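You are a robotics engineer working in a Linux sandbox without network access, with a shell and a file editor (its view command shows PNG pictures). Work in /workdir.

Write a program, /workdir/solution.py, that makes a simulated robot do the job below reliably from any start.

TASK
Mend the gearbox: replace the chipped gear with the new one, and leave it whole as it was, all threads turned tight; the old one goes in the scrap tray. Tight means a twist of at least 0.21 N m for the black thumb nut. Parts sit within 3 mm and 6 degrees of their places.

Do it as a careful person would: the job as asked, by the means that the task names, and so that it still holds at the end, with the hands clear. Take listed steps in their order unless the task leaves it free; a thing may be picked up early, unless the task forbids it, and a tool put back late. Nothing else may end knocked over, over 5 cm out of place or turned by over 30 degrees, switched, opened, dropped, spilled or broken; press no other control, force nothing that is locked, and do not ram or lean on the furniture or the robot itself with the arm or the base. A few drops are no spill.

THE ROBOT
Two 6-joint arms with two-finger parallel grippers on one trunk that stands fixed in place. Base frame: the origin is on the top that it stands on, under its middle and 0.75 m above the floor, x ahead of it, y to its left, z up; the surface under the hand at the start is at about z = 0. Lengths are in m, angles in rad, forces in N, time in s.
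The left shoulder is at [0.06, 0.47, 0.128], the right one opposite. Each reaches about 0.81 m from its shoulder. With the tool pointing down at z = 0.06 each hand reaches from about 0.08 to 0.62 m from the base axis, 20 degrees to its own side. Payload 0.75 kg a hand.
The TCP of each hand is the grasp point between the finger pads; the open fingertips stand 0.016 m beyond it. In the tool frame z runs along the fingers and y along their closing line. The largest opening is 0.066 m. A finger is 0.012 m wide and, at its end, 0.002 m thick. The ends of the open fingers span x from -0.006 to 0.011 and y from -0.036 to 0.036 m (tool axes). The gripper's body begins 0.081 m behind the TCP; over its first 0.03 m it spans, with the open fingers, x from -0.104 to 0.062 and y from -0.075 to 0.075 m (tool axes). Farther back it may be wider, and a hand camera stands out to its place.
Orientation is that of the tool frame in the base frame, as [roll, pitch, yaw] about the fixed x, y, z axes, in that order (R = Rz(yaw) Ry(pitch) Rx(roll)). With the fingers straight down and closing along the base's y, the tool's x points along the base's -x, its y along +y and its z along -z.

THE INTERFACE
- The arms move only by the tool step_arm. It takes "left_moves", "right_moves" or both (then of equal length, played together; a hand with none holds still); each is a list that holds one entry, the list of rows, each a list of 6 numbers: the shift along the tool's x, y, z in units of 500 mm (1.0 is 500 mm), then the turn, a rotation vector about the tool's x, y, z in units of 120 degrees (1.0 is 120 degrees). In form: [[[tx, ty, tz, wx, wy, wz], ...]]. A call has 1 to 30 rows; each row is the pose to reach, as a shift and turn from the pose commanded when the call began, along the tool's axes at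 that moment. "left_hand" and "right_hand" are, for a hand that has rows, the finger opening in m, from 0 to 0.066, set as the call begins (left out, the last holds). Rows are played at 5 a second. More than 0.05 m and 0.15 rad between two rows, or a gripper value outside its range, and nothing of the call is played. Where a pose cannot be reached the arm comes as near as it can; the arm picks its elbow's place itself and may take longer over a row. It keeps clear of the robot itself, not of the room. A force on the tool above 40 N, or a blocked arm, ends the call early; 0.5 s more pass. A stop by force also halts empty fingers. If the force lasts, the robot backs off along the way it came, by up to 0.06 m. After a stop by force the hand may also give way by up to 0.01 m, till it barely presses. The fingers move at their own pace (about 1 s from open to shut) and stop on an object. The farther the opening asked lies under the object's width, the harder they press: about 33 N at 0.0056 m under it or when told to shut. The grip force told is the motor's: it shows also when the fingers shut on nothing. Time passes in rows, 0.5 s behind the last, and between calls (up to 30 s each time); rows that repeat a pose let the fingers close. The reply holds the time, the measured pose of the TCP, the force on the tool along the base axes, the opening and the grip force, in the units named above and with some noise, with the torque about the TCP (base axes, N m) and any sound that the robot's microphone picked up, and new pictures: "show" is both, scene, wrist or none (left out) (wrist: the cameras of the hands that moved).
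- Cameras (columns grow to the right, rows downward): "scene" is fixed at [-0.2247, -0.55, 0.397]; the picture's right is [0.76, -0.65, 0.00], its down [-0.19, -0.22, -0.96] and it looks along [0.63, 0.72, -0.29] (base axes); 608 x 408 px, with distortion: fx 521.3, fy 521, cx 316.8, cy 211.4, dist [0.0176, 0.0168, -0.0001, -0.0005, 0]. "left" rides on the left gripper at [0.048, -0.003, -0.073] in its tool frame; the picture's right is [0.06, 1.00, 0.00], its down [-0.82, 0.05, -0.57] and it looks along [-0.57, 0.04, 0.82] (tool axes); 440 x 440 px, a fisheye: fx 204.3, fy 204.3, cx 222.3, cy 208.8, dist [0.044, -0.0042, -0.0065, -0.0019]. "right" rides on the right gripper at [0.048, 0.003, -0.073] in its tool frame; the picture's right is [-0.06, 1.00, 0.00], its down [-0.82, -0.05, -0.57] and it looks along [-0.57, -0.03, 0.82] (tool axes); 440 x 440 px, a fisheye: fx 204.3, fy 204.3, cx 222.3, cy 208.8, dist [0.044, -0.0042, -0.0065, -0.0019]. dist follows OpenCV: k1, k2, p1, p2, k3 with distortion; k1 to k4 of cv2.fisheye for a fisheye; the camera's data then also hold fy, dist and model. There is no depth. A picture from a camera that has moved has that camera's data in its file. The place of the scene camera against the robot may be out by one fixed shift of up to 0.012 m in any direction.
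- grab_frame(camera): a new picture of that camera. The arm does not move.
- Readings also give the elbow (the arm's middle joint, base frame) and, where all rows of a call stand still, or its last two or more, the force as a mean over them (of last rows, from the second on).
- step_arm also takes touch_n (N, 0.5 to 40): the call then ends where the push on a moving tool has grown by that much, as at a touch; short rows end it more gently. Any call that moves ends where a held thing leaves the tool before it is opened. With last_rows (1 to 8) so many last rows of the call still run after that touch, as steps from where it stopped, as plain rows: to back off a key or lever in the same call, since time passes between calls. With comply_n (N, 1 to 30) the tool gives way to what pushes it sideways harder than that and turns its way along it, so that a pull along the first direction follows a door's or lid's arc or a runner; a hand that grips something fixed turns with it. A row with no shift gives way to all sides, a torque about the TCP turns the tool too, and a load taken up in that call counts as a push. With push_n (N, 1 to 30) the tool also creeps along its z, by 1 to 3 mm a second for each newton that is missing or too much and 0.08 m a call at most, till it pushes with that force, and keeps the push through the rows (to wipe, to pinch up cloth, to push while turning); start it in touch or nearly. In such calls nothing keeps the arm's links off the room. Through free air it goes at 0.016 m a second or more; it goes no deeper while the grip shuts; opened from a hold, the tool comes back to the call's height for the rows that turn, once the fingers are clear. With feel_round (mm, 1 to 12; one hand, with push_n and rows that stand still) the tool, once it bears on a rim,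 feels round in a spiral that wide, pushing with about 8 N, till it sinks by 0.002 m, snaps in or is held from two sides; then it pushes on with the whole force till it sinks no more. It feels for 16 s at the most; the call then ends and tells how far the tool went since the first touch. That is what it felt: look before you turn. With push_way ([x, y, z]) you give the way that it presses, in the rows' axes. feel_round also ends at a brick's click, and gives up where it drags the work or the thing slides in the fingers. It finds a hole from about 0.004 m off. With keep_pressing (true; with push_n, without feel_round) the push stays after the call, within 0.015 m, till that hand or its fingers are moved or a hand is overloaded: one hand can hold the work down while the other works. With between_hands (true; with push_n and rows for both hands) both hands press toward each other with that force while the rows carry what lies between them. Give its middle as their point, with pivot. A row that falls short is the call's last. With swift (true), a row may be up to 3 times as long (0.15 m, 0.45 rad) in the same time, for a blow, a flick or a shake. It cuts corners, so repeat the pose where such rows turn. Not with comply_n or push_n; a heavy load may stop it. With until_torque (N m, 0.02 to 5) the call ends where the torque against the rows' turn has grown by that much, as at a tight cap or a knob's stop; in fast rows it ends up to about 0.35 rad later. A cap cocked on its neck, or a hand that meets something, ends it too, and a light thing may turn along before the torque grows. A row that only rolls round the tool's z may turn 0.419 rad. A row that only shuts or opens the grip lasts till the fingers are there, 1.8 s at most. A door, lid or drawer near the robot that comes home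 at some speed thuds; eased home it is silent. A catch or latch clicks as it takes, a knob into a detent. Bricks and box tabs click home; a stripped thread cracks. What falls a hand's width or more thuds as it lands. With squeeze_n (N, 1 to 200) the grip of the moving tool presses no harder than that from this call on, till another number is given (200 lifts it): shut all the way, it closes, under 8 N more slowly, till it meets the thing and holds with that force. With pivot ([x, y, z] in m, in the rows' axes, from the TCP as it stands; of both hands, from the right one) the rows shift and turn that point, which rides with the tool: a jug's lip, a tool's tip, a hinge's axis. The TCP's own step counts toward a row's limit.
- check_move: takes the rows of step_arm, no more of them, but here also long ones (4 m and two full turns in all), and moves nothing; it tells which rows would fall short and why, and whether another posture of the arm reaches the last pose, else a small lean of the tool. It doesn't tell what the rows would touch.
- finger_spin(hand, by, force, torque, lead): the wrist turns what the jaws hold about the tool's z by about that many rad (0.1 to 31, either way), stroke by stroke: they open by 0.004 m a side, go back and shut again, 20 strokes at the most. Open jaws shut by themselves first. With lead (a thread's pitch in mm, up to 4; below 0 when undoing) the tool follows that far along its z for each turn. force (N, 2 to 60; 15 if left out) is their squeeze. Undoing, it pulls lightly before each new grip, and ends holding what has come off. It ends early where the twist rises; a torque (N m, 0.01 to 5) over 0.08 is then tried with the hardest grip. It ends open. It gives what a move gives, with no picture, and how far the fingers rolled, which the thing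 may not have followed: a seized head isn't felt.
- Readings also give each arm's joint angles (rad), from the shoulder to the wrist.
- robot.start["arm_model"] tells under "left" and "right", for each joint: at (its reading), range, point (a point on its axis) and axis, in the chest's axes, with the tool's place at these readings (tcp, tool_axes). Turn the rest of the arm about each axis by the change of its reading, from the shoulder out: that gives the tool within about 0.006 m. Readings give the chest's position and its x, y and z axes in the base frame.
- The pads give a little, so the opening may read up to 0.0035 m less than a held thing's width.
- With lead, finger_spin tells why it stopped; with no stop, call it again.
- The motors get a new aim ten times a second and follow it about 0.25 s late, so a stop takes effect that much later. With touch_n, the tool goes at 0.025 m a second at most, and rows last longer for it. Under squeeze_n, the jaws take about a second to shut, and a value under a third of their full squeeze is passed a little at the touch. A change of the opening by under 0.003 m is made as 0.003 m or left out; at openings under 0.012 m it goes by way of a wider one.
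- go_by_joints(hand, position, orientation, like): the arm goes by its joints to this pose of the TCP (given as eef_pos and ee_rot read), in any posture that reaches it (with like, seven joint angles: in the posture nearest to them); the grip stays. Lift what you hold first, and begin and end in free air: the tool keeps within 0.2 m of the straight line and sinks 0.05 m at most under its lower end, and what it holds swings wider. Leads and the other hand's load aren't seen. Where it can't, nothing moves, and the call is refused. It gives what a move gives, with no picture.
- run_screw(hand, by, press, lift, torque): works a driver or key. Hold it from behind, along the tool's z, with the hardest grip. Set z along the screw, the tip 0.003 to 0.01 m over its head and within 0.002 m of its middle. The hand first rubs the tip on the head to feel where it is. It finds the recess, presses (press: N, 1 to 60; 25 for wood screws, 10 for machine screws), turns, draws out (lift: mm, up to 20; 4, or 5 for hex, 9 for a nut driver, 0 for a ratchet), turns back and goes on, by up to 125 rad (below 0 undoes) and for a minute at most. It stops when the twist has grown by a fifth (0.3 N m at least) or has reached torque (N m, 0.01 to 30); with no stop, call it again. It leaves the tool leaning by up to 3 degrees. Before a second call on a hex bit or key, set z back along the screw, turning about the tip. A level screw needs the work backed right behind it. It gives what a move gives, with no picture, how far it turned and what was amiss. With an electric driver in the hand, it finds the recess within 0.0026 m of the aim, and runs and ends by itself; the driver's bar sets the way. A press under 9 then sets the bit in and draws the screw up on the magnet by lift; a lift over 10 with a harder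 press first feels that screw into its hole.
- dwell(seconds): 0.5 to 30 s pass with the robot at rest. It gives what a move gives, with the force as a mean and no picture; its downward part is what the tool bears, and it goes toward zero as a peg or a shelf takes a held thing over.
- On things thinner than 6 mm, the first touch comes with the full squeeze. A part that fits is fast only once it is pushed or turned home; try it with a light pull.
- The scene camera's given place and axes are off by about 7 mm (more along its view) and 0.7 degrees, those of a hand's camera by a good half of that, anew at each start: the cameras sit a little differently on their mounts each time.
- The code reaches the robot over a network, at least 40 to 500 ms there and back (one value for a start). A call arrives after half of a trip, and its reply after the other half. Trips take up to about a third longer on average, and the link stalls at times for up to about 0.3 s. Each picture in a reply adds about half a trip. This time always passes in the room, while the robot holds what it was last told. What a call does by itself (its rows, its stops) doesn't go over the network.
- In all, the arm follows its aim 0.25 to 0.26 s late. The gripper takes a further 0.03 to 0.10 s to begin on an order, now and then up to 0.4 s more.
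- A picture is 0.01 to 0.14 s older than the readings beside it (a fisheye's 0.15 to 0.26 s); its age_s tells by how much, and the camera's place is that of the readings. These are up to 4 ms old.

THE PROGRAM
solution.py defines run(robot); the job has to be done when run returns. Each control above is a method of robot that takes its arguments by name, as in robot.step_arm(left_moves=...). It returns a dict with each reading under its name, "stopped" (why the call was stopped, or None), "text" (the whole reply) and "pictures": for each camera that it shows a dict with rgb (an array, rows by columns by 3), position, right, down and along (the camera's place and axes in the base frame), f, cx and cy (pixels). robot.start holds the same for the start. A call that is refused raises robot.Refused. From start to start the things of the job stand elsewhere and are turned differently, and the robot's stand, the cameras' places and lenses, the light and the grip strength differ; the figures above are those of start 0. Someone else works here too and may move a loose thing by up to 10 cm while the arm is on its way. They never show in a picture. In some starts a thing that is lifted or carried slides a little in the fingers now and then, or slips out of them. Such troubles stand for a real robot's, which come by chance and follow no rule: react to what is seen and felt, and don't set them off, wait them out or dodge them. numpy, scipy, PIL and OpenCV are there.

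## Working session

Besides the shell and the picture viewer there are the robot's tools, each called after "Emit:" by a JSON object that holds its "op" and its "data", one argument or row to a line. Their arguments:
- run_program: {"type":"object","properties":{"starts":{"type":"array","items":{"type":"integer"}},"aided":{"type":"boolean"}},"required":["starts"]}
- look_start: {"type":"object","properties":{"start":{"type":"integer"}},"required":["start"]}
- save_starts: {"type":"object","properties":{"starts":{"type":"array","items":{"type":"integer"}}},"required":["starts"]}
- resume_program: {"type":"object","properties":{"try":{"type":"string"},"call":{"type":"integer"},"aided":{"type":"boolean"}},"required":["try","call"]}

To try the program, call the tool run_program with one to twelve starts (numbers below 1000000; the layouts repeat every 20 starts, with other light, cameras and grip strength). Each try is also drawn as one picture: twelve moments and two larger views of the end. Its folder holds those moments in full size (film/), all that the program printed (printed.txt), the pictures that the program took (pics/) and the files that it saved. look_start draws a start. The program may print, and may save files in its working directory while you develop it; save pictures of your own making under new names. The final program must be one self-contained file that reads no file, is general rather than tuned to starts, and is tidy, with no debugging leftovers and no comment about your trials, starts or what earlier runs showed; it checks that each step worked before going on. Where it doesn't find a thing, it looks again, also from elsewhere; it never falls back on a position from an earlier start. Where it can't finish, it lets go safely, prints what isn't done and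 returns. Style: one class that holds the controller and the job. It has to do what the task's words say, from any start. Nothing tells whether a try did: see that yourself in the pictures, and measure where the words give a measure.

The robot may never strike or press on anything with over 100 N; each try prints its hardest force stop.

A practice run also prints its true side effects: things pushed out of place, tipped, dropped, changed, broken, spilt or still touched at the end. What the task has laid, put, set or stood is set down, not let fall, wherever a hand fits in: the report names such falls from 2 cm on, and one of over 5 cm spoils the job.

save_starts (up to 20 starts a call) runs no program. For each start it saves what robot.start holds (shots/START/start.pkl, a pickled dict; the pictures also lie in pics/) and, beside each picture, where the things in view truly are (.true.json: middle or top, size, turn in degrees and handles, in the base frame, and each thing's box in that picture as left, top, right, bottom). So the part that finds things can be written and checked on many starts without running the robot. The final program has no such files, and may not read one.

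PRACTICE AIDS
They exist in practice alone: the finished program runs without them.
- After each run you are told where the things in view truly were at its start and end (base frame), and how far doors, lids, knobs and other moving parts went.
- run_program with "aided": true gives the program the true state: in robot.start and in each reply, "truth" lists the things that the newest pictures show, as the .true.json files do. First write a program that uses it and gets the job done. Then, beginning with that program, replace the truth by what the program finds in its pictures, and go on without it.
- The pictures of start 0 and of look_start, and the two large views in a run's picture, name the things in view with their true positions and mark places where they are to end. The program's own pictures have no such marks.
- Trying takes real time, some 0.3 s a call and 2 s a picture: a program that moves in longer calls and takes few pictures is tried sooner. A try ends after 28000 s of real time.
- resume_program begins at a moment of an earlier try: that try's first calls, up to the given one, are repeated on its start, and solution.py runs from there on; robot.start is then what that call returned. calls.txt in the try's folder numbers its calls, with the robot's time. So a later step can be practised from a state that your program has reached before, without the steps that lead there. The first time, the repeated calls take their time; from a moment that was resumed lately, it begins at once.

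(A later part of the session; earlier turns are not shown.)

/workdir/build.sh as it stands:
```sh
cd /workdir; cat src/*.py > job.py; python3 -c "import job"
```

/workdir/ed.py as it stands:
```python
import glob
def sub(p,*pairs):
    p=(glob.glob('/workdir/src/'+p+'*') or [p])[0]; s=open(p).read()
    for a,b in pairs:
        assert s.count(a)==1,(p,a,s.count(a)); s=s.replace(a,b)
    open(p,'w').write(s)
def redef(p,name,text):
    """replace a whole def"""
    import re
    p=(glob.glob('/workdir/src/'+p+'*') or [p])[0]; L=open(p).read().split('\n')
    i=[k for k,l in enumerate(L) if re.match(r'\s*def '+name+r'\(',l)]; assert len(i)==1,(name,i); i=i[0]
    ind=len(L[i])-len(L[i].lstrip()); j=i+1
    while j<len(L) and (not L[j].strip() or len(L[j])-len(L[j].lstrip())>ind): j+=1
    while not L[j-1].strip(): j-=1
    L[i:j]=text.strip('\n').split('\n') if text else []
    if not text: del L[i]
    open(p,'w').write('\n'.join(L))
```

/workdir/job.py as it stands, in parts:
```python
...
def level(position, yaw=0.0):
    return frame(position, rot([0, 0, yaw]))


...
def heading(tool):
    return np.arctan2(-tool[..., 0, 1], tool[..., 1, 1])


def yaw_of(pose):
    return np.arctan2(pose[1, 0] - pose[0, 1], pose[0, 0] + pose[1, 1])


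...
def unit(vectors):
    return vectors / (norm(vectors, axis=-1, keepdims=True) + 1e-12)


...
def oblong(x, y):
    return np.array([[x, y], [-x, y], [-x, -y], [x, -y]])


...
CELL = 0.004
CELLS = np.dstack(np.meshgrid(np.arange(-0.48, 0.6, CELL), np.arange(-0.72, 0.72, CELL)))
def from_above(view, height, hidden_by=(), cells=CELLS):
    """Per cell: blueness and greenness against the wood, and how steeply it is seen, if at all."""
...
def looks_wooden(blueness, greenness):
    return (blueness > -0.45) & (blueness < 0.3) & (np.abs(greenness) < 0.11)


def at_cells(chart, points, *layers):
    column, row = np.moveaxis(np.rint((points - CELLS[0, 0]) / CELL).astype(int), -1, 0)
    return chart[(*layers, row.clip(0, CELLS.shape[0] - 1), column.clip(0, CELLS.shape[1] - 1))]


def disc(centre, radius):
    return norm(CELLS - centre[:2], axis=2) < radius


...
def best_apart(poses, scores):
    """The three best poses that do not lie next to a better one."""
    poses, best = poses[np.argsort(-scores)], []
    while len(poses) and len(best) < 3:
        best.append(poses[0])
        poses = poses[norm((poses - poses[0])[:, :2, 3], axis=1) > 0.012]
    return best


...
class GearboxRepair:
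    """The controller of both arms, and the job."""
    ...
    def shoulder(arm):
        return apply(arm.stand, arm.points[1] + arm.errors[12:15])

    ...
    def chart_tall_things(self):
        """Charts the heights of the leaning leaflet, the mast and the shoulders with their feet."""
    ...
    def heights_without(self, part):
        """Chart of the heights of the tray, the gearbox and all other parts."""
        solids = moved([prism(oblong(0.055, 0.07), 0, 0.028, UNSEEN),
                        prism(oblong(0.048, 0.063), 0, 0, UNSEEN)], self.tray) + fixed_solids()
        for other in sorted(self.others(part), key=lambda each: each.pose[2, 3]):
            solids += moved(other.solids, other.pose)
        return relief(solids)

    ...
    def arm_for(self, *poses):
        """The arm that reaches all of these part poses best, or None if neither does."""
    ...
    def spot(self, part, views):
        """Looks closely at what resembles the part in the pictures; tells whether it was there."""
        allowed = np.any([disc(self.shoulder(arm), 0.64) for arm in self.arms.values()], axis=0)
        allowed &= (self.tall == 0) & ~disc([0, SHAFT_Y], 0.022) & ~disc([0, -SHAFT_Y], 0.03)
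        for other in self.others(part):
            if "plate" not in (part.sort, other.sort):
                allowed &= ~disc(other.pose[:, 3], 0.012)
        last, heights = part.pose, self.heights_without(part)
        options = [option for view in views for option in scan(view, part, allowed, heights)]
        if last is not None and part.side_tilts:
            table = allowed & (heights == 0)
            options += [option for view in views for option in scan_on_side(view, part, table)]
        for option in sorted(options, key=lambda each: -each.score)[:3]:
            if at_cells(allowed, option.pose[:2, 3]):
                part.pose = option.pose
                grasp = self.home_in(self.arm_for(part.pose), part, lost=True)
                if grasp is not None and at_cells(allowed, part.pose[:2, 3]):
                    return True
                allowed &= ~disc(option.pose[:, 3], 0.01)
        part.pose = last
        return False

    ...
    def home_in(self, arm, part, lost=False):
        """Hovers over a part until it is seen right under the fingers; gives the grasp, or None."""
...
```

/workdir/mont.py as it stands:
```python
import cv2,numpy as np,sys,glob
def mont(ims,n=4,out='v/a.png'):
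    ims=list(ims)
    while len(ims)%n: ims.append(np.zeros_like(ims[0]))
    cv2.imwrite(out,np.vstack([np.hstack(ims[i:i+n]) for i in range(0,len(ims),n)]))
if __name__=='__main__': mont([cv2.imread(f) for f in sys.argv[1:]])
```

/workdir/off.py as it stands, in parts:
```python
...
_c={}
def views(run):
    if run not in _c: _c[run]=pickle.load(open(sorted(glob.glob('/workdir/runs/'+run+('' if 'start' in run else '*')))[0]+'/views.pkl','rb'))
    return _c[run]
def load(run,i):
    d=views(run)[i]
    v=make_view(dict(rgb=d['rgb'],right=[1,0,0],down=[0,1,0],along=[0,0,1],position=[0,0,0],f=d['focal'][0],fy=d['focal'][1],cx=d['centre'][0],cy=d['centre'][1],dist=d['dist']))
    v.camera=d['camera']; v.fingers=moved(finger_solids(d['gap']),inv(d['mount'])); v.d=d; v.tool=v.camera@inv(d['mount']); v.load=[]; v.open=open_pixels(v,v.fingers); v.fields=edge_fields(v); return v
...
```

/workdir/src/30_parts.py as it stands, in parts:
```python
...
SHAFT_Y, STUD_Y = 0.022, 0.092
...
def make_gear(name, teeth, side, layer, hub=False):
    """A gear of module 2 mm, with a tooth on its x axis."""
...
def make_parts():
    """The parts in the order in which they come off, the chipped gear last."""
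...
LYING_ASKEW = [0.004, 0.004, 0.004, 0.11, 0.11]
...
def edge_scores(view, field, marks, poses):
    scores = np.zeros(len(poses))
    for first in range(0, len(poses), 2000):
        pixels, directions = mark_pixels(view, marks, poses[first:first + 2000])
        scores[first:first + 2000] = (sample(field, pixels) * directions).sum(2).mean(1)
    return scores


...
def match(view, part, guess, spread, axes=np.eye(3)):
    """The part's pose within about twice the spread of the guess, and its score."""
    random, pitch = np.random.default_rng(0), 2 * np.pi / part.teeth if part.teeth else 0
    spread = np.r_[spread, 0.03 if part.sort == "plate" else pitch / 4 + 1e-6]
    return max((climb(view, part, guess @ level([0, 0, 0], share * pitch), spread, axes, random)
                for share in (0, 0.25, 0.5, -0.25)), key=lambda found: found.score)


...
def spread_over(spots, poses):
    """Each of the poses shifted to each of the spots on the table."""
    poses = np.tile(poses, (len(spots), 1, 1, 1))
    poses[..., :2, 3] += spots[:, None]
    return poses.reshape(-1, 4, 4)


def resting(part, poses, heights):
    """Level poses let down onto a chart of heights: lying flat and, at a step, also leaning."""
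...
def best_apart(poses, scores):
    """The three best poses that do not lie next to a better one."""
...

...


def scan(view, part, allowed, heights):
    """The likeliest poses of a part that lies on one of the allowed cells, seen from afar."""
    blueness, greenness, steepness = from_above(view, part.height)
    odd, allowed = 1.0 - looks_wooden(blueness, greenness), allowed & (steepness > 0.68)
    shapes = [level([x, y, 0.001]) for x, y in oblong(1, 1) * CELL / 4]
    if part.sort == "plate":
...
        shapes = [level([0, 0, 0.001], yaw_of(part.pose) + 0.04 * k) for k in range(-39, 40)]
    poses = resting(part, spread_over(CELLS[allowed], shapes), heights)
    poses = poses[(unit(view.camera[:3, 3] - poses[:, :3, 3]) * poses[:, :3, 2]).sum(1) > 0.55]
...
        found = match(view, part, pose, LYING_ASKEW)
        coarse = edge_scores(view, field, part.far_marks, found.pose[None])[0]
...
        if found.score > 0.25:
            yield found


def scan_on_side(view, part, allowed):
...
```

View /workdir/v/a.png

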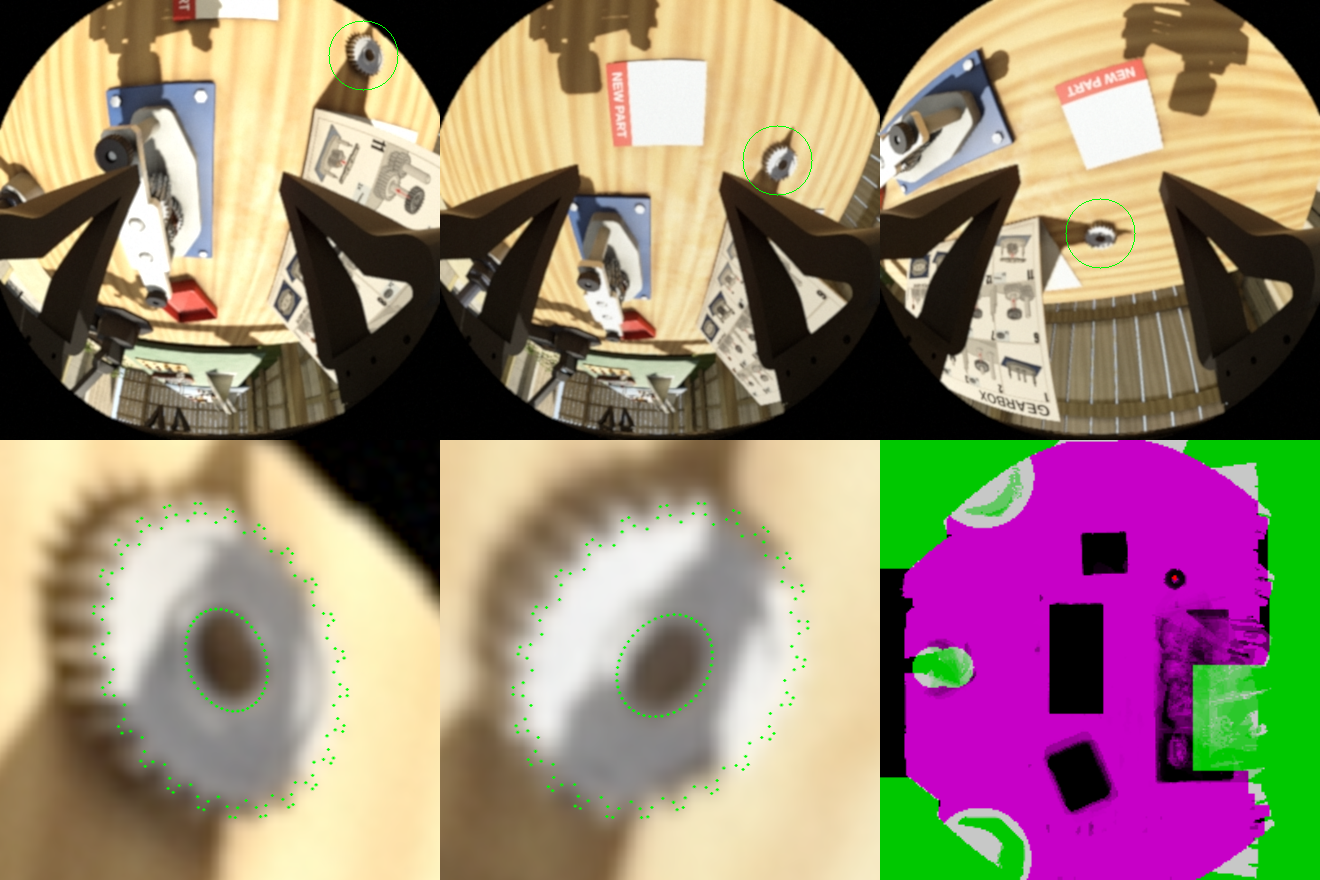

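```bash
cd /workdir; cat > e8.py <<'E'
from ed import *
redef('30','scan','''
def contrast(odd, radius):
    """Chart of how clearly a disc of this radius stands out from the wood around it."""
    span = np.hypot(*np.mgrid[-14:15, -14:15]) * CELL / radius
    inner, outer = (span > 0.35) & (span < 0.9), (span > 1.4) & (span < 2)
    return cv2.filter2D(odd, -1, inner / inner.sum() - outer / outer.sum()).clip(0)


def scan(view, part, allowed, heights):
    """The likeliest poses of a part that lies on one of the allowed cells, seen from afar."""
    blueness, greenness, steepness = from_above(view, part.height)
    odd, allowed = 1.0 - looks_wooden(blueness, greenness), allowed & (steepness > 0.68)
    shapes = [level([x, y, 0.001]) for x, y in oblong(1, 1) * CELL / 4]
    if part.sort == "plate":
        allowed &= cv2.blur(odd, (7, 7)) > 0.7
        shapes = [level([0, 0, 0.001], yaw_of(part.pose) + 0.04 * k) for k in range(-39, 40)]
    poses = resting(part, spread_over(CELLS[allowed], shapes), heights)
    poses = poses[(unit(view.camera[:3, 3] - poses[:, :3, 3]) * poses[:, :3, 2]).sum(1) > 0.55]
    field, bonus = sum(view.fields) / 2, 0.2 * contrast(odd, part.radius) ** 2
    scores = edge_scores(view, field, part.far_marks[::2], poses) + at_cells(bonus, poses[:, :2, 3])
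    for pose in best_apart(poses, scores):
        found = match(view, part, pose, LYING_ASKEW)
        coarse = edge_scores(view, field, part.far_marks, found.pose[None])[0]
        found.score = (found.score + coarse) / 2 + at_cells(bonus, pose[:2, 3])
        if found.score > 0.25:
            yield found
''')
E
python3 e8.py && ./build.sh && cat > a35.py <<'E'
from off import *
import off, job_v7, sys
runs=[d.split('/')[-1] for p in ('015','016','017','021','023','034') for d in sorted(glob.glob(f'/workdir/runs/{p}_*'))][int(sys.argv[1])::2]
for run in runs:
    st=sorted(glob.glob(f'/workdir/runs/{run}/state_*.pkl'),key=lambda f:int(f.split('_')[-1][:-4]))[0]; S=pickle.load(open(st,'rb'))
    if S['new_gear'].pose is None: continue
    s=GearboxRepair.__new__(GearboxRepair); s.__dict__.update(S); true=S['new_gear'].pose
    s.stack=make_parts(); g=make_gear('new gear',25,-1,1); g.pose=None; s.parts=s.stack+[g]; s.chart_tall_things()
    allowed=np.any([disc(s.shoulder(a),.64) for a in s.arms.values()],0)&(s.tall==0)&~disc([0,SHAFT_Y],.022)&~disc([0,-SHAFT_Y],.03)
    for o in s.stack:
        if o.sort!='plate': allowed&=~disc(o.pose[:,3],.012)
    H=s.heights_without(g); V=[]
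    for i,d in enumerate(views(run)[:40]):
        t=d['camera']@inv(d['mount'])
        if d['arm']=='left' and .173<t[2,3]<.19 and abs(heading(t)+1.57)<.1 and len(V)<5: V.append(load(run,i))
    out=[]
    for f in (job_v7.scan,scan):
        O=[(o.score,norm((o.pose-true)[:2,3])<.015) for v in V for o in f(v,g,allowed,H)]
        out.append('true %.2f x%d false %.2f'%(max([a for a,b in O if b],default=0),sum(b for a,b in O),max([a for a,b in O if not b],default=0)))
    print(run,len(V),' | '.join(out),flush=True); off._c.clear()
E
(OMP_NUM_THREADS=1 python3 a35.py 0 > /tmp/a0.txt 2>&1 &  OMP_NUM_THREADS=1 python3 a35.py 1 > /tmp/a1.txt 2>&1; wait); sort /tmp/a0.txt /tmp/a1.txt
```

```text
015_start101 5 true 0.38 x1 false 0.29 | true 0.47 x1 false 0.37
015_start102 5 true 0.43 x3 false 0.32 | true 0.62 x3 false 0.35
015_start104 5 true 0.49 x2 false 0.28 | true 0.69 x2 false 0.34
015_start107 5 true 0.45 x5 false 0.00 | true 0.53 x5 false 0.28
015_start108 5 true 0.42 x3 false 0.32 | true 0.62 x3 false 0.39
015_start115 5 true 0.52 x4 false 0.33 | true 0.69 x4 false 0.29
015_start9 5 true 0.48 x5 false 0.30 | true 0.65 x6 false 0.41
016_start103 5 true 0.45 x3 false 0.26 | true 0.55 x2 false 0.37
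016_start105 5 true 0.52 x1 false 0.25 | true 0.71 x1 false 0.34
016_start106 5 true 0.00 x0 false 0.37 | true 0.00 x0 false 0.57
016_start110 5 true 0.53 x3 false 0.00 | true 0.65 x3 false 0.28
016_start111 5 true 0.32 x2 false 0.30 | true 0.34 x2 false 0.34
016_start112 5 true 0.49 x2 false 0.34 | true 0.67 x3 false 0.41
016_start113 5 true 0.31 x1 false 0.26 | true 0.51 x1 false 0.31
016_start114 5 true 0.48 x4 false 0.26 | true 0.51 x5 false 0.30
016_start116 5 true 0.48 x3 false 0.28 | true 0.52 x3 false 0.32
016_start117 5 true 0.30 x3 false 0.27 | true 0.44 x3 false 0.33
016_start118 5 true 0.43 x5 false 0.28 | true 0.58 x5 false 0.37
016_start119 5 true 0.36 x2 false 0.28 | true 0.53 x2 false 0.35
017_start103 5 true 0.45 x2 false 0.28 | true 0.55 x2 false 0.39
017_start113 5 true 0.32 x1 false 0.28 | true 0.51 x1 false 0.31
017_start114 5 true 0.46 x4 false 0.26 | true 0.51 x6 false 0.32
017_start200 5 true 0.47 x3 false 0.27 | true 0.55 x3 false 0.30
017_start201 5 true 0.45 x1 false 0.00 | true 0.53 x1 false 0.32
017_start202 5 true 0.49 x3 false 0.31 | true 0.67 x4 false 0.34
017_start203 5 true 0.49 x3 false 0.29 | true 0.57 x2 false 0.40
017_start204 5 true 0.44 x2 false 0.30 | true 0.64 x2 false 0.36
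017_start207 5 true 0.49 x5 false 0.26 | true 0.58 x4 false 0.29
017_start208 5 true 0.40 x3 false 0.28 | true 0.57 x3 false 0.37
021_start500 5 true 0.51 x3 false 0.26 | true 0.59 x3 false 0.31
021_start501 5 true 0.40 x1 false 0.28 | true 0.48 x1 false 0.31
021_start503 5 true 0.42 x3 false 0.28 | true 0.52 x2 false 0.40
021_start506 5 true 0.44 x3 false 0.26 | true 0.64 x3 false 0.38
021_start509 5 true 0.40 x6 false 0.28 | true 0.59 x7 false 0.41
021_start511 5 true 0.38 x2 false 0.30 | true 0.42 x2 false 0.33
021_start513 5 true 0.42 x1 false 0.28 | true 0.60 x1 false 0.33
021_start516 5 true 0.50 x3 false 0.28 | true 0.54 x3 false 0.32
023_start500 5 true 0.50 x3 false 0.27 | true 0.58 x3 false 0.32
023_start603 5 true 0.41 x1 false 0.31 | true 0.52 x1 false 0.38
023_start606 5 true 0.29 x1 false 0.00 | true 0.49 x1 false 0.32
023_start609 5 true 0.43 x5 false 0.27 | true 0.61 x6 false 0.38
023_start611 5 true 0.43 x2 false 0.27 | true 0.47 x2 false 0.34
023_start614 5 true 0.49 x3 false 0.00 | true 0.53 x4 false 0.31
023_start616 5 true 0.43 x4 false 0.29 | true 0.47 x3 false 0.32
023_start618 5 true 0.43 x5 false 0.28 | true 0.58 x5 false 0.32
034_start801 5 true 0.32 x1 false 0.30 | true 0.41 x1 false 0.34
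034_start802 5 true 0.50 x3 false 0.32 | true 0.68 x4 false 0.34
034_start805 5 true 0.46 x1 false 0.00 | true 0.65 x2 false 0.31
034_start807 5 true 0.44 x5 false 0.00 | true 0.52 x5 false 0.29
034_start808 5 true 0.00 x0 false 0.30 | true 0.33 x3 false 0.39
034_start809 5 true 0.42 x5 false 0.28 | true 0.60 x5 false 0.39
```

```bash
cd /workdir && cat > e9.py <<'E'
from ed import *
sub('30',('inner / inner.sum() - outer / outer.sum()).clip(0)','inner / inner.sum() - 1.5 * outer / outer.sum()).clip(0)'),
('0.2 * contrast(odd, part.radius) ** 2','0.2 * contrast(odd * (steepness > 0), part.radius) ** 2'))
sub('65',('''        for option in sorted(options, key=lambda each: -each.score)[:3]:
            if at_cells(allowed, option.pose[:2, 3]):
                part.pose = option.pose
                grasp = self.home_in(self.arm_for(part.pose), part, lost=True)
                if grasp is not None and at_cells(allowed, part.pose[:2, 3]):
                    return True
                allowed &= ~disc(option.pose[:, 3], 0.01)
''','''        options = [option for option in options if at_cells(allowed, option.pose[:2, 3])]
        for pose in best_apart([each.pose for each in options], [each.score for each in options]):
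            part.pose = pose
            grasp = self.home_in(self.arm_for(pose), part, lost=True)
            if grasp is not None and at_cells(allowed, part.pose[:2, 3]):
                return True
'''))
sub('30',('poses, best = poses[np.argsort(-scores)], []','poses, best = np.asarray(poses)[np.argsort(scores)[::-1]], []'))
E
python3 e9.py && ./build.sh && python3 -c "
import job; print(job.best_apart([],[]))" && (OMP_NUM_THREADS=1 python3 a35.py 0 > /tmp/a0.txt 2>&1 &  OMP_NUM_THREADS=1 python3 a35.py 1 > /tmp/a1.txt 2>&1; wait); sort /tmp/a0.txt /tmp/a1.txt | awk '{printf "%s %s/%s>%s%s/%s; ",substr($1,10),$4,$7,$10,$11,$13}'
```

```text
[]
101 0.38/0.29>0.43x1/0.36; 102 0.43/0.32>0.62x3/0.32; 104 0.49/0.28>0.69x2/0.30; 107 0.45/0.00>0.50x5/0.00; 108 0.42/0.32>0.62x3/0.37; 115 0.52/0.33>0.68x5/0.00; 9 0.48/0.30>0.65x6/0.39; 103 0.45/0.26>0.52x3/0.34; 105 0.52/0.25>0.71x1/0.31; 106 0.00/0.37>0.00x0/0.57; 110 0.53/0.00>0.66x3/0.00; 111 0.32/0.30>0.32x2/0.35; 112 0.49/0.34>0.67x4/0.38; 113 0.31/0.26>0.51x1/0.29; 114 0.48/0.26>0.54x5/0.31; 116 0.48/0.28>0.51x3/0.31; 117 0.30/0.27>0.41x3/0.28; 118 0.43/0.28>0.57x6/0.35; 119 0.36/0.28>0.53x2/0.32; 103 0.45/0.28>0.52x2/0.37; 113 0.32/0.28>0.51x1/0.29; 114 0.46/0.26>0.51x6/0.32; 200 0.47/0.27>0.55x3/0.27; 201 0.45/0.00>0.49x1/0.30; 202 0.49/0.31>0.67x4/0.31; 203 0.49/0.29>0.54x3/0.37; 204 0.44/0.30>0.64x2/0.33; 207 0.49/0.26>0.54x5/0.26; 208 0.40/0.28>0.57x3/0.36; 500 0.51/0.26>0.59x3/0.31; 501 0.40/0.28>0.44x1/0.29; 503 0.42/0.28>0.48x2/0.38; 506 0.44/0.26>0.64x3/0.35; 509 0.40/0.28>0.58x7/0.41; 511 0.38/0.30>0.39x2/0.30; 513 0.42/0.28>0.60x1/0.32; 516 0.50/0.28>0.51x3/0.32; 500 0.50/0.27>0.58x4/0.31; 603 0.41/0.31>0.49x1/0.35; 606 0.29/0.00>0.49x1/0.31; 609 0.43/0.27>0.61x6/0.37; 611 0.43/0.27>0.44x2/0.31; 614 0.49/0.00>0.53x4/0.30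; 616 0.43/0.29>0.47x3/0.31; 618 0.43/0.28>0.56x6/0.31; 801 0.32/0.30>0.37x1/0.32; 802 0.50/0.32>0.68x4/0.32; 805 0.46/0.00>0.65x2/0.31; 807 0.44/0.00>0.48x5/0.28; 808 0.00/0.30>0.33x2/0.38; 809 0.42/0.28>0.60x5/0.32; 
```

```bash
cd /workdir && ./build.sh && cp job.py solution.py && cp job.py job_v8.py && awk 'length>100' job.py && sed -n '/def spot(self/,/^$/p' job.py
```

```text
    def spot(self, part, views):
        """Looks closely at what resembles the part in the pictures; tells whether it was there."""
        allowed = np.any([disc(self.shoulder(arm), 0.64) for arm in self.arms.values()], axis=0)
        allowed &= (self.tall == 0) & ~disc([0, SHAFT_Y], 0.022) & ~disc([0, -SHAFT_Y], 0.03)
        for other in self.others(part):
            if "plate" not in (part.sort, other.sort):
                allowed &= ~disc(other.pose[:, 3], 0.012)
        last, heights = part.pose, self.heights_without(part)
        options = [option for view in views for option in scan(view, part, allowed, heights)]
        if last is not None and part.side_tilts:
            table = allowed & (heights == 0)
            options += [option for view in views for option in scan_on_side(view, part, table)]
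        options = [option for option in options if at_cells(allowed, option.pose[:2, 3])]
        for pose in best_apart([each.pose for each in options], [each.score for each in options]):
            part.pose = pose
            grasp = self.home_in(self.arm_for(pose), part, lost=True)
            if grasp is not None and at_cells(allowed, part.pose[:2, 3]):
                return True
        part.pose = last
        return False
```

Emit:
{"op": "run_program", "data": {
  "starts": [810,811,812,813,814,815,816,817,818,819],
  "aided": false
}}

```text
start 810: the program ran to its end; ended at 1614 s after 765 calls; force stops 0; side effects: none; picture: runs/035_start810/film.png
truly, at the start (base frame, m): twenty-eight-tooth gear middle [0.34, 0.098, 0.043], turned 96.0 degrees; sixteen-tooth gear middle [0.34, 0.142, 0.043], turned -90.0 degrees; new gear middle [0.217, 0.25, 0.007], turned -18.0 degrees; nineteen-tooth gear middle [0.34, 0.142, 0.056], turned -90.0 degrees; twenty-two-tooth gear middle [0.34, 0.098, 0.069], turned 98.0 degrees; twenty-two-tooth gear middle [0.34, 0.142, 0.069], turned -90.0 degrees; nineteen-tooth gear middle [0.34, 0.098, 0.082], turned 99.0 degrees; hub gear middle [0.34, 0.142, 0.088], turned -90.0 degrees; bronze collar middle [0.34, 0.098, 0.095], turned -90.0 degrees; end plate middle [0.34, 0.12, 0.106], turned -90.0 degrees; black thumb nut middle [0.34, 0.212, 0.118], turned -90.0 degrees; black thumb nut middle [0.34, 0.028, 0.118], turned -90.0 degrees; chipped gear middle [0.34, 0.098, 0.056], turned 97.0 degrees; scrap tray top [0.305, -0.158, 0.004], turned -75.0 degrees; scrap tray middle [0.305, -0.158, 0.016], turned -75.0 degrees; packing card middle [0.41, 0.38, 0.003], turned -87.0 degrees
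truly, at the end (base frame, m): twenty-eight-tooth gear middle [0.34, 0.098, 0.043], turned 96.0 degrees; sixteen-tooth gear middle [0.34, 0.142, 0.043], turned -90.0 degrees; new gear middle [0.34, 0.098, 0.056], turned 40.0 degrees; nineteen-tooth gear middle [0.34, 0.142, 0.056], turned -91.0 degrees; twenty-two-tooth gear middle [0.34, 0.098, 0.069], turned 98.0 degrees; twenty-two-tooth gear middle [0.34, 0.142, 0.069], turned -90.0 degrees; nineteen-tooth gear middle [0.34, 0.098, 0.082], turned 100.0 degrees; hub gear middle [0.34, 0.142, 0.088], turned -47.0 degrees; bronze collar middle [0.34, 0.098, 0.095], turned -91.0 degrees; end plate middle [0.34, 0.119, 0.106], turned -90.0 degrees; black thumb nut middle [0.34, 0.212, 0.118], turned -28.0 degrees; black thumb nut middle [0.34, 0.028, 0.118], turned 161.0 degrees; chipped gear middle [0.307, -0.156, 0.011], turned -90.0 degrees; scrap tray top [0.305, -0.158, 0.004], turned -75.0 degrees; packing card middle [0.41, 0.38, 0.003], turned -87.0 degrees; scrap tray middle [0.305, -0.158, 0.016], turned -75.0 degrees
The gearbox is mended.

start 811: the program ran to its end; ended at 1587 s after 787 calls; force stops 0; side effects: none; picture: runs/035_start811/film.png
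truly, at the start (base frame, m): twenty-eight-tooth gear middle [0.24, 0.098, 0.043], turned 96.0 degrees; sixteen-tooth gear middle [0.24, 0.142, 0.043], turned -90.0 degrees; new gear middle [0.299, 0.41, 0.013], turned -151.0 degrees; nineteen-tooth gear middle [0.24, 0.142, 0.056], turned -90.0 degrees; twenty-two-tooth gear middle [0.24, 0.098, 0.069], turned 98.0 degrees; twenty-two-tooth gear middle [0.24, 0.142, 0.069], turned -90.0 degrees; nineteen-tooth gear middle [0.24, 0.098, 0.082], turned 99.0 degrees; hub gear middle [0.24, 0.142, 0.088], turned -90.0 degrees; bronze collar middle [0.24, 0.098, 0.095], turned -90.0 degrees; end plate middle [0.24, 0.12, 0.106], turned -90.0 degrees; black thumb nut middle [0.24, 0.212, 0.118], turned -90.0 degrees; black thumb nut middle [0.24, 0.028, 0.118], turned -90.0 degrees; chipped gear middle [0.24, 0.098, 0.056], turned 97.0 degrees; scrap tray top [0.258, -0.229, 0.004], turned -120.0 degrees; leaflet middle [0.528, 0.145, 0.133], turned -93.0 degrees; packing card middle [0.297, 0.368, 0.003], turned -107.0 degrees
truly, at the end (base frame, m): twenty-eight-tooth gear middle [0.24, 0.098, 0.043], turned 96.0 degrees; sixteen-tooth gear middle [0.24, 0.142, 0.043], turned -90.0 degrees; new gear middle [0.24, 0.098, 0.056], turned 142.0 degrees; nineteen-tooth gear middle [0.24, 0.142, 0.056], turned -92.0 degrees; twenty-two-tooth gear middle [0.24, 0.098, 0.069], turned -65.0 degrees; twenty-two-tooth gear middle [0.24, 0.142, 0.069], turned -91.0 degrees; nineteen-tooth gear middle [0.24, 0.098, 0.082], turned 99.0 degrees; hub gear middle [0.24, 0.142, 0.088], turned -90.0 degrees; bronze collar middle [0.24, 0.098, 0.095], turned -84.0 degrees; end plate middle [0.24, 0.119, 0.106], turned -90.0 degrees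; black thumb nut middle [0.24, 0.212, 0.118], turned -16.0 degrees; black thumb nut middle [0.24, 0.028, 0.118], turned -82.0 degrees; chipped gear middle [0.258, -0.226, 0.011], turned -15.0 degrees; scrap tray top [0.258, -0.229, 0.004], turned -120.0 degrees; packing card middle [0.297, 0.368, 0.003], turned -107.0 degrees; scrap tray middle [0.258, -0.229, 0.016], turned -120.0 degrees
Trying again: the nineteen-tooth gear slipped out of the fingers.
The gearbox is mended.

start 812: the program ran to its end; ended at 1527 s after 759 calls; force stops 0; side effects: none; picture: runs/035_start812/film.png
truly, at the start (base frame, m): twenty-eight-tooth gear middle [0.24, -0.002, 0.043], turned 96.0 degrees; sixteen-tooth gear middle [0.24, 0.042, 0.043], turned -90.0 degrees; new gear middle [0.451, 0.339, 0.007], turned -136.0 degrees; nineteen-tooth gear middle [0.24, 0.042, 0.056], turned -90.0 degrees; twenty-two-tooth gear middle [0.24, -0.002, 0.069], turned 98.0 degrees; twenty-two-tooth gear middle [0.24, 0.042, 0.069], turned -90.0 degrees; nineteen-tooth gear middle [0.24, -0.002, 0.082], turned 99.0 degrees; hub gear middle [0.24, 0.042, 0.088], turned -90.0 degrees; end plate middle [0.24, 0.02, 0.106], turned -90.0 degrees; black thumb nut middle [0.24, 0.112, 0.118], turned -90.0 degrees; black thumb nut middle [0.24, -0.072, 0.118], turned -90.0 degrees; chipped gear middle [0.24, -0.002, 0.056], turned 97.0 degrees; scrap tray top [0.201, -0.328, 0.004], turned -122.0 degrees; leaflet middle [0.521, -0.039, 0.133], turned -100.0 degrees; scrap tray middle [0.201, -0.328, 0.016], turned -122.0 degrees; packing card middle [0.31, 0.28, 0.003], turned -87.0 degrees
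truly, at the end (base frame, m): twenty-eight-tooth gear middle [0.24, -0.002, 0.043], turned 96.0 degrees; sixteen-tooth gear middle [0.24, 0.042, 0.043], turned -90.0 degrees; new gear middle [0.24, -0.002, 0.056], turned -134.0 degrees; nineteen-tooth gear middle [0.24, 0.042, 0.056], turned -90.0 degrees; twenty-two-tooth gear middle [0.24, -0.002, 0.069], turned 98.0 degrees; twenty-two-tooth gear middle [0.24, 0.042, 0.069], turned -90.0 degrees; nineteen-tooth gear middle [0.24, -0.002, 0.082], turned 100.0 degrees; hub gear middle [0.24, 0.042, 0.088], turned -91.0 degrees; end plate middle [0.24, 0.02, 0.106], turned -90.0 degrees; black thumb nut middle [0.24, 0.112, 0.118], turned 78.0 degrees; black thumb nut middle [0.24, -0.072, 0.118], turned -44.0 degrees; chipped gear middle [0.203, -0.329, 0.011], turned -28.0 degrees; scrap tray top [0.201, -0.328, 0.004], turned -122.0 degrees; scrap tray middle [0.201, -0.328, 0.016], turned -122.0 degrees; packing card middle [0.31, 0.28, 0.003], turned -87.0 degrees
The gearbox is mended.

start 813: the program ran to its end; ended at 1583 s after 773 calls; force stops 0; side effects: none; picture: runs/035_start813/film.png
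truly, at the start (base frame, m): twenty-eight-tooth gear middle [0.34, 0.098, 0.043], turned 96.0 degrees; sixteen-tooth gear middle [0.34, 0.142, 0.043], turned -90.0 degrees; new gear middle [0.515, 0.441, 0.007], turned 103.0 degrees; nineteen-tooth gear middle [0.34, 0.142, 0.056], turned -90.0 degrees; twenty-two-tooth gear middle [0.34, 0.098, 0.069], turned 98.0 degrees; twenty-two-tooth gear middle [0.34, 0.142, 0.069], turned -90.0 degrees; nineteen-tooth gear middle [0.34, 0.098, 0.082], turned 99.0 degrees; hub gear middle [0.34, 0.142, 0.088], turned -90.0 degrees; bronze collar middle [0.34, 0.098, 0.095], turned -90.0 degrees; end plate middle [0.34, 0.12, 0.106], turned -90.0 degrees; black thumb nut middle [0.34, 0.212, 0.118], turned -90.0 degrees; black thumb nut middle [0.34, 0.028, 0.118], turned -90.0 degrees; chipped gear middle [0.34, 0.098, 0.056], turned 97.0 degrees; scrap tray top [0.424, -0.169, 0.004], turned -106.0 degrees; packing card middle [0.41, 0.38, 0.003], turned -87.0 degrees; scrap tray middle [0.424, -0.169, 0.016], turned -106.0 degrees
truly, at the end (base frame, m): twenty-eight-tooth gear middle [0.34, 0.098, 0.043], turned 96.0 degrees; sixteen-tooth gear middle [0.34, 0.142, 0.043], turned -90.0 degrees; new gear middle [0.34, 0.098, 0.056], turned 26.0 degrees; nineteen-tooth gear middle [0.34, 0.142, 0.056], turned -91.0 degrees; twenty-two-tooth gear middle [0.34, 0.098, 0.069], turned 98.0 degrees; twenty-two-tooth gear middle [0.34, 0.142, 0.069], turned -89.0 degrees; nineteen-tooth gear middle [0.34, 0.098, 0.082], turned 100.0 degrees; hub gear middle [0.34, 0.142, 0.088], turned -148.0 degrees; bronze collar middle [0.34, 0.098, 0.095], turned -90.0 degrees; end plate middle [0.34, 0.12, 0.106], turned -90.0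 degrees; black thumb nut middle [0.34, 0.212, 0.118], turned -17.0 degrees; black thumb nut middle [0.34, 0.028, 0.118], turned -31.0 degrees; chipped gear middle [0.426, -0.168, 0.011], turned -114.0 degrees; scrap tray top [0.424, -0.169, 0.004], turned -106.0 degrees; packing card middle [0.41, 0.38, 0.003], turned -87.0 degrees; scrap tray middle [0.424, -0.169, 0.016], turned -106.0 degrees
The gearbox is mended.

start 814: the program ran to its end; ended at 1607 s after 814 calls; force stops 0; side effects: none; picture: runs/035_start814/film.png
truly, at the start (base frame, m): twenty-eight-tooth gear middle [0.34, 0.048, 0.043], turned 96.0 degrees; sixteen-tooth gear middle [0.34, 0.092, 0.043], turned -90.0 degrees; new gear middle [0.233, 0.379, 0.013], turned -129.0 degrees; nineteen-tooth gear middle [0.34, 0.092, 0.056], turned -90.0 degrees; twenty-two-tooth gear middle [0.34, 0.048, 0.069], turned 98.0 degrees; twenty-two-tooth gear middle [0.34, 0.092, 0.069], turned -90.0 degrees; nineteen-tooth gear middle [0.34, 0.048, 0.082], turned 99.0 degrees; hub gear middle [0.34, 0.092, 0.088], turned -90.0 degrees; bronze collar middle [0.34, 0.048, 0.095], turned -90.0 degrees; end plate middle [0.34, 0.07, 0.106], turned -90.0 degrees; black thumb nut middle [0.34, 0.162, 0.118], turned -90.0 degrees; black thumb nut middle [0.34, -0.022, 0.118], turned -90.0 degrees; chipped gear middle [0.34, 0.048, 0.056], turned 97.0 degrees; scrap tray top [0.313, -0.198, 0.004], turned -117.0 degrees; leaflet middle [0.597, 0.153, 0.133], turned -93.0 degrees; scrap tray middle [0.313, -0.198, 0.016], turned -117.0 degrees
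truly, at the end (base frame, m): twenty-eight-tooth gear middle [0.34, 0.048, 0.043], turned 96.0 degrees; sixteen-tooth gear middle [0.34, 0.092, 0.043], turned -90.0 degrees; new gear middle [0.34, 0.048, 0.056], turned 141.0 degrees; nineteen-tooth gear middle [0.34, 0.092, 0.056], turned -91.0 degrees; twenty-two-tooth gear middle [0.34, 0.048, 0.069], turned 98.0 degrees; twenty-two-tooth gear middle [0.34, 0.092, 0.069], turned -90.0 degrees; nineteen-tooth gear middle [0.34, 0.048, 0.082], turned 118.0 degrees; hub gear middle [0.34, 0.092, 0.088], turned -104.0 degrees; bronze collar middle [0.34, 0.048, 0.095], turned -84.0 degrees; end plate middle [0.34, 0.07, 0.106], turned -90.0 degrees; black thumb nut middle [0.34, 0.162, 0.118], turned -16.0 degrees; black thumb nut middle [0.34, -0.022, 0.118], turned -87.0 degrees; packing card middle [0.294, 0.378, 0.003], turned -60.0 degrees; scrap tray middle [0.313, -0.198, 0.016], turned -117.0 degrees
Trying again: the fingers missed the right thumb nut.
The gearbox is mended.

start 815: the program ran to its end; ended at 1707 s after 774 calls; force stops 0; side effects: none; picture: runs/035_start815/film.png
truly, at the start (base frame, m): twenty-eight-tooth gear middle [0.34, 0.048, 0.043], turned 96.0 degrees; sixteen-tooth gear middle [0.34, 0.092, 0.043], turned -90.0 degrees; new gear middle [0.445, 0.213, 0.007], turned 5.0 degrees; nineteen-tooth gear middle [0.34, 0.092, 0.056], turned -90.0 degrees; twenty-two-tooth gear middle [0.34, 0.048, 0.069], turned 98.0 degrees; twenty-two-tooth gear middle [0.34, 0.092, 0.069], turned -90.0 degrees; nineteen-tooth gear middle [0.34, 0.048, 0.082], turned 99.0 degrees; hub gear middle [0.34, 0.092, 0.088], turned -90.0 degrees; bronze collar middle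 [0.34, 0.048, 0.095], turned -90.0 degrees; end plate middle [0.34, 0.07, 0.106], turned -90.0 degrees; black thumb nut middle [0.34, 0.162, 0.118], turned -90.0 degrees; black thumb nut middle [0.34, -0.022, 0.118], turned -90.0 degrees; chipped gear middle [0.34, 0.048, 0.056], turned 97.0 degrees; scrap tray top [0.537, -0.209, 0.004], turned -88.0 degrees; packing card middle [0.41, 0.33, 0.003], turned -87.0 degrees; scrap tray middle [0.537, -0.209, 0.016], turned -88.0 degrees
truly, at the end (base frame, m): twenty-eight-tooth gear middle [0.34, 0.048, 0.043], turned 96.0 degrees; sixteen-tooth gear middle [0.34, 0.092, 0.043], turned -90.0 degrees; new gear middle [0.34, 0.048, 0.056], turned -118.0 degrees; nineteen-tooth gear middle [0.34, 0.092, 0.056], turned -91.0 degrees; twenty-two-tooth gear middle [0.34, 0.048, 0.069], turned 179.0 degrees; twenty-two-tooth gear middle [0.34, 0.092, 0.069], turned -89.0 degrees; nineteen-tooth gear middle [0.34, 0.048, 0.082], turned 99.0 degrees; hub gear middle [0.34, 0.092, 0.088], turned -90.0 degrees; bronze collar middle [0.34, 0.048, 0.095], turned -90.0 degrees; end plate middle [0.34, 0.07, 0.106], turned -90.0 degrees; black thumb nut middle [0.34, 0.162, 0.118], turned -29.0 degrees; black thumb nut middle [0.34, -0.022, 0.118], turned -17.0 degrees; chipped gear middle [0.531, -0.208, 0.011], turned 20.0 degrees; scrap tray top [0.537, -0.209, 0.004], turned -88.0 degrees; packing card middle [0.41, 0.33, 0.003], turned -87.0 degrees; scrap tray middle [0.537, -0.209, 0.016], turned -88.0 degrees
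Trying again: the right thumb nut slipped out of the fingers.
The gearbox is mended.

start 816: the program ran to its end; ended at 1775 s after 871 calls; force stops 1, the hardest at 40 N; side effects: none; picture: runs/035_start816/film.png
truly, at the start (base frame, m): twenty-eight-tooth gear middle [0.34, 0.098, 0.043], turned 96.0 degrees; new gear middle [0.363, 0.377, 0.013], turned 128.0 degrees; nineteen-tooth gear middle [0.34, 0.142, 0.056], turned -90.0 degrees; twenty-two-tooth gear middle [0.34, 0.098, 0.069], turned 98.0 degrees; twenty-two-tooth gear middle [0.34, 0.142, 0.069], turned -90.0 degrees; nineteen-tooth gear middle [0.34, 0.098, 0.082], turned 99.0 degrees; hub gear middle [0.34, 0.142, 0.088], turned -90.0 degrees; end plate middle [0.34, 0.12, 0.106], turned -90.0 degrees; black thumb nut middle [0.34, 0.212, 0.118], turned -90.0 degrees; black thumb nut middle [0.34, 0.028, 0.118], turned -90.0 degrees; chipped gear middle [0.34, 0.098, 0.056], turned 97.0 degrees; scrap tray top [0.4, -0.125, 0.004], turned -123.0 degrees; scrap tray middle [0.4, -0.125, 0.016], turned -123.0 degrees; packing card middle [0.342, 0.41, 0.003], turned -59.0 degrees; leaflet middle [0.628, 0.099, 0.133], turned -98.0 degrees
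truly, at the end (base frame, m): twenty-eight-tooth gear middle [0.34, 0.098, 0.043], turned 96.0 degrees; new gear middle [0.34, 0.098, 0.056], turned 13.0 degrees; nineteen-tooth gear middle [0.34, 0.142, 0.056], turned -92.0 degrees; twenty-two-tooth gear middle [0.34, 0.098, 0.069], turned 99.0 degrees; twenty-two-tooth gear middle [0.34, 0.142, 0.069], turned -91.0 degrees; nineteen-tooth gear middle [0.34, 0.098, 0.082], turned -14.0 degrees; hub gear middle [0.34, 0.142, 0.088], turned -90.0 degrees; end plate middle [0.34, 0.12, 0.106], turned -90.0 degrees; black thumb nut middle [0.34, 0.212, 0.118], turned -31.0 degrees; black thumb nut middle [0.34, 0.028, 0.118], turned -41.0 degrees; chipped gear middle [0.404, -0.124, 0.011], turned -15.0 degrees; scrap tray top [0.4, -0.125, 0.004], turned -123.0 degrees; packing card middle [0.342, 0.41, 0.003], turned -59.0 degrees; scrap tray middle [0.4, -0.125, 0.016], turned -123.0 degrees
Trying again: the hub gear does not show in the fingers.
Trying again: the hub gear slipped out of the fingers.
Trying again: the new gear slipped out of the fingers.
The gearbox is mended.

start 817: the program ran to its end; ended at 1519 s after 778 calls; force stops 0; side effects: none; picture: runs/035_start817/film.png
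truly, at the start (base frame, m): twenty-eight-tooth gear middle [0.34, 0.048, 0.043], turned 96.0 degrees; sixteen-tooth gear middle [0.34, 0.092, 0.043], turned -90.0 degrees; new gear middle [0.447, 0.082, 0.007], turned -21.0 degrees; nineteen-tooth gear middle [0.34, 0.092, 0.056], turned -90.0 degrees; twenty-two-tooth gear middle [0.34, 0.048, 0.069], turned 98.0 degrees; twenty-two-tooth gear middle [0.34, 0.092, 0.069], turned -90.0 degrees; nineteen-tooth gear middle [0.34, 0.048, 0.082], turned 99.0 degrees; hub gear middle [0.34, 0.092, 0.088], turned -90.0 degrees; end plate middle [0.34, 0.07, 0.106], turned -90.0 degrees; black thumb nut middle [0.34, 0.162, 0.118], turned -90.0 degrees; black thumb nut middle [0.34, -0.022, 0.118], turned -90.0 degrees; chipped gear middle [0.34, 0.048, 0.056], turned 97.0 degrees; scrap tray top [0.329, -0.187, 0.004], turned -107.0 degrees; scrap tray middle [0.329, -0.187, 0.016], turned -107.0 degrees; packing card middle [0.41, 0.33, 0.003], turned -87.0 degrees; leaflet middle [0.611, -0.034, 0.133], turned -95.0 degrees
truly, at the end (base frame, m): twenty-eight-tooth gear middle [0.34, 0.048, 0.043], turned 96.0 degrees; sixteen-tooth gear middle [0.34, 0.092, 0.043], turned -90.0 degrees; new gear middle [0.34, 0.048, 0.056], turned -142.0 degrees; nineteen-tooth gear middle [0.34, 0.092, 0.056], turned -97.0 degrees; twenty-two-tooth gear middle [0.34, 0.048, 0.069], turned 115.0 degrees; twenty-two-tooth gear middle [0.34, 0.092, 0.069], turned -74.0 degrees; nineteen-tooth gear middle [0.34, 0.048, 0.082], turned 99.0 degrees; hub gear middle [0.34, 0.092, 0.088], turned -90.0 degrees; end plate middle [0.34, 0.07, 0.106], turned -90.0 degrees; black thumb nut middle [0.34, 0.162, 0.118], turned -35.0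 degrees; black thumb nut middle [0.34, -0.022, 0.118], turned 141.0 degrees; chipped gear middle [0.328, -0.199, 0.011], turned -86.0 degrees; scrap tray top [0.328, -0.191, 0.004], turned -107.0 degrees; packing card middle [0.41, 0.33, 0.003], turned -87.0 degrees; scrap tray middle [0.328, -0.191, 0.016], turned -107.0 degrees
The gearbox is mended.

start 818: the program ran to its end; ended at 2783 s after 1333 calls; force stops 6, the hardest at 48 N; side effects: none; picture: runs/035_start818/film.png
truly, at the start (base frame, m): twenty-eight-tooth gear middle [0.34, 0.098, 0.043], turned 96.0 degrees; sixteen-tooth gear middle [0.34, 0.142, 0.043], turned -90.0 degrees; new gear middle [0.442, 0.258, 0.007], turned -33.0 degrees; nineteen-tooth gear middle [0.34, 0.142, 0.056], turned -90.0 degrees; twenty-two-tooth gear middle [0.34, 0.098, 0.069], turned 98.0 degrees; twenty-two-tooth gear middle [0.34, 0.142, 0.069], turned -90.0 degrees; nineteen-tooth gear middle [0.34, 0.098, 0.082], turned 99.0 degrees; hub gear middle [0.34, 0.142, 0.088], turned -90.0 degrees; end plate middle [0.34, 0.12, 0.106], turned -90.0 degrees; black thumb nut middle [0.34, 0.212, 0.118], turned -90.0 degrees; black thumb nut middle [0.34, 0.028, 0.118], turned -90.0 degrees; chipped gear middle [0.34, 0.098, 0.056], turned 97.0 degrees; scrap tray top [0.464, -0.149, 0.004], turned -78.0 degrees; scrap tray middle [0.464, -0.149, 0.016], turned -78.0 degrees; leaflet middle [0.61, 0.192, 0.133], turned -87.0 degrees; packing card middle [0.41, 0.38, 0.003], turned -87.0 degrees
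truly, at the end (base frame, m): twenty-eight-tooth gear middle [0.34, 0.098, 0.043], turned 96.0 degrees; sixteen-tooth gear middle [0.34, 0.142, 0.043], turned -90.0 degrees; new gear middle [0.34, 0.098, 0.056], turned -173.0 degrees; nineteen-tooth gear middle [0.34, 0.142, 0.056], turned -94.0 degrees; twenty-two-tooth gear middle [0.34, 0.098, 0.069], turned 81.0 degrees; twenty-two-tooth gear middle [0.34, 0.142, 0.069], turned -90.0 degrees; nineteen-tooth gear middle [0.34, 0.098, 0.082], turned 99.0 degrees; hub gear middle [0.34, 0.142, 0.088], turned -104.0 degrees; end plate middle [0.34, 0.119, 0.106], turned -90.0 degrees; black thumb nut middle [0.038, 0.359, 0.014], turned -10.0 degrees; black thumb nut middle [0.34, 0.028, 0.118], turned 47.0 degrees; chipped gear middle [0.465, -0.149, 0.011], turned 27.0 degrees; scrap tray top [0.464, -0.149, 0.004], turned -78.0 degrees; packing card middle [0.41, 0.38, 0.003], turned -87.0 degrees; scrap tray middle [0.464, -0.149, 0.016], turned -78.0 degrees
Trying again: the left thumb nut jams on its thread.
Trying again: the left thumb nut is nowhere to be seen.
Trying again: the left thumb nut is not where it was.
Trying again: the left thumb nut is nowhere to be seen.
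Trying again: the left arm is held up on its way.
Stopped: the left arm is held up on its way. Not done: put on the left thumb nut, retighten the right thumb nut, retighten the left thumb nut.

start 819: the program ran to its end; ended at 1813 s after 968 calls; force stops 0; side effects: none; picture: runs/035_start819/film.png
truly, at the start (base frame, m): twenty-eight-tooth gear middle [0.34, 0.098, 0.043], turned 96.0 degrees; new gear middle [0.239, 0.303, 0.007], turned 85.0 degrees; twenty-two-tooth gear middle [0.34, 0.098, 0.069], turned 98.0 degrees; nineteen-tooth gear middle [0.34, 0.098, 0.082], turned 99.0 degrees; hub gear middle [0.34, 0.142, 0.088], turned -90.0 degrees; end plate middle [0.34, 0.12, 0.106], turned -90.0 degrees; black thumb nut middle [0.34, 0.212, 0.118], turned -90.0 degrees; black thumb nut middle [0.34, 0.028, 0.118], turned -90.0 degrees; chipped gear middle [0.34, 0.098, 0.056], turned 97.0 degrees; scrap tray top [0.297, -0.216, 0.004], turned -74.0 degrees; scrap tray middle [0.297, -0.216, 0.016], turned -74.0 degrees; leaflet middle [0.618, 0.026, 0.133], turned -85.0 degrees; packing card middle [0.41, 0.38, 0.003], turned -87.0 degrees
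truly, at the end (base frame, m): twenty-eight-tooth gear middle [0.34, 0.098, 0.043], turned 96.0 degrees; new gear middle [0.34, 0.098, 0.056], turned 117.0 degrees; twenty-two-tooth gear middle [0.34, 0.098, 0.069], turned 82.0 degrees; nineteen-tooth gear middle [0.34, 0.098, 0.082], turned 115.0 degrees; hub gear middle [0.34, 0.142, 0.088], turned -90.0 degrees; end plate middle [0.34, 0.119, 0.106], turned -90.0 degrees; black thumb nut middle [0.34, 0.212, 0.118], turned -29.0 degrees; black thumb nut middle [0.34, 0.028, 0.118], turned 45.0 degrees; chipped gear middle [0.297, -0.216, 0.011], turned -59.0 degrees; scrap tray top [0.297, -0.216, 0.004], turned -74.0 degrees; packing card middle [0.41, 0.38, 0.003], turned -87.0 degrees; scrap tray middle [0.297, -0.216, 0.016], turned -74.0 degrees
Trying again: the right thumb nut slipped out of the fingers.
Trying again: the left twenty-two-tooth gear slipped out of the fingers.
Trying again: the end plate slipped out of the fingers.
Trying again: the right thumb nut slipped out of the fingers.
The gearbox is mended.
```

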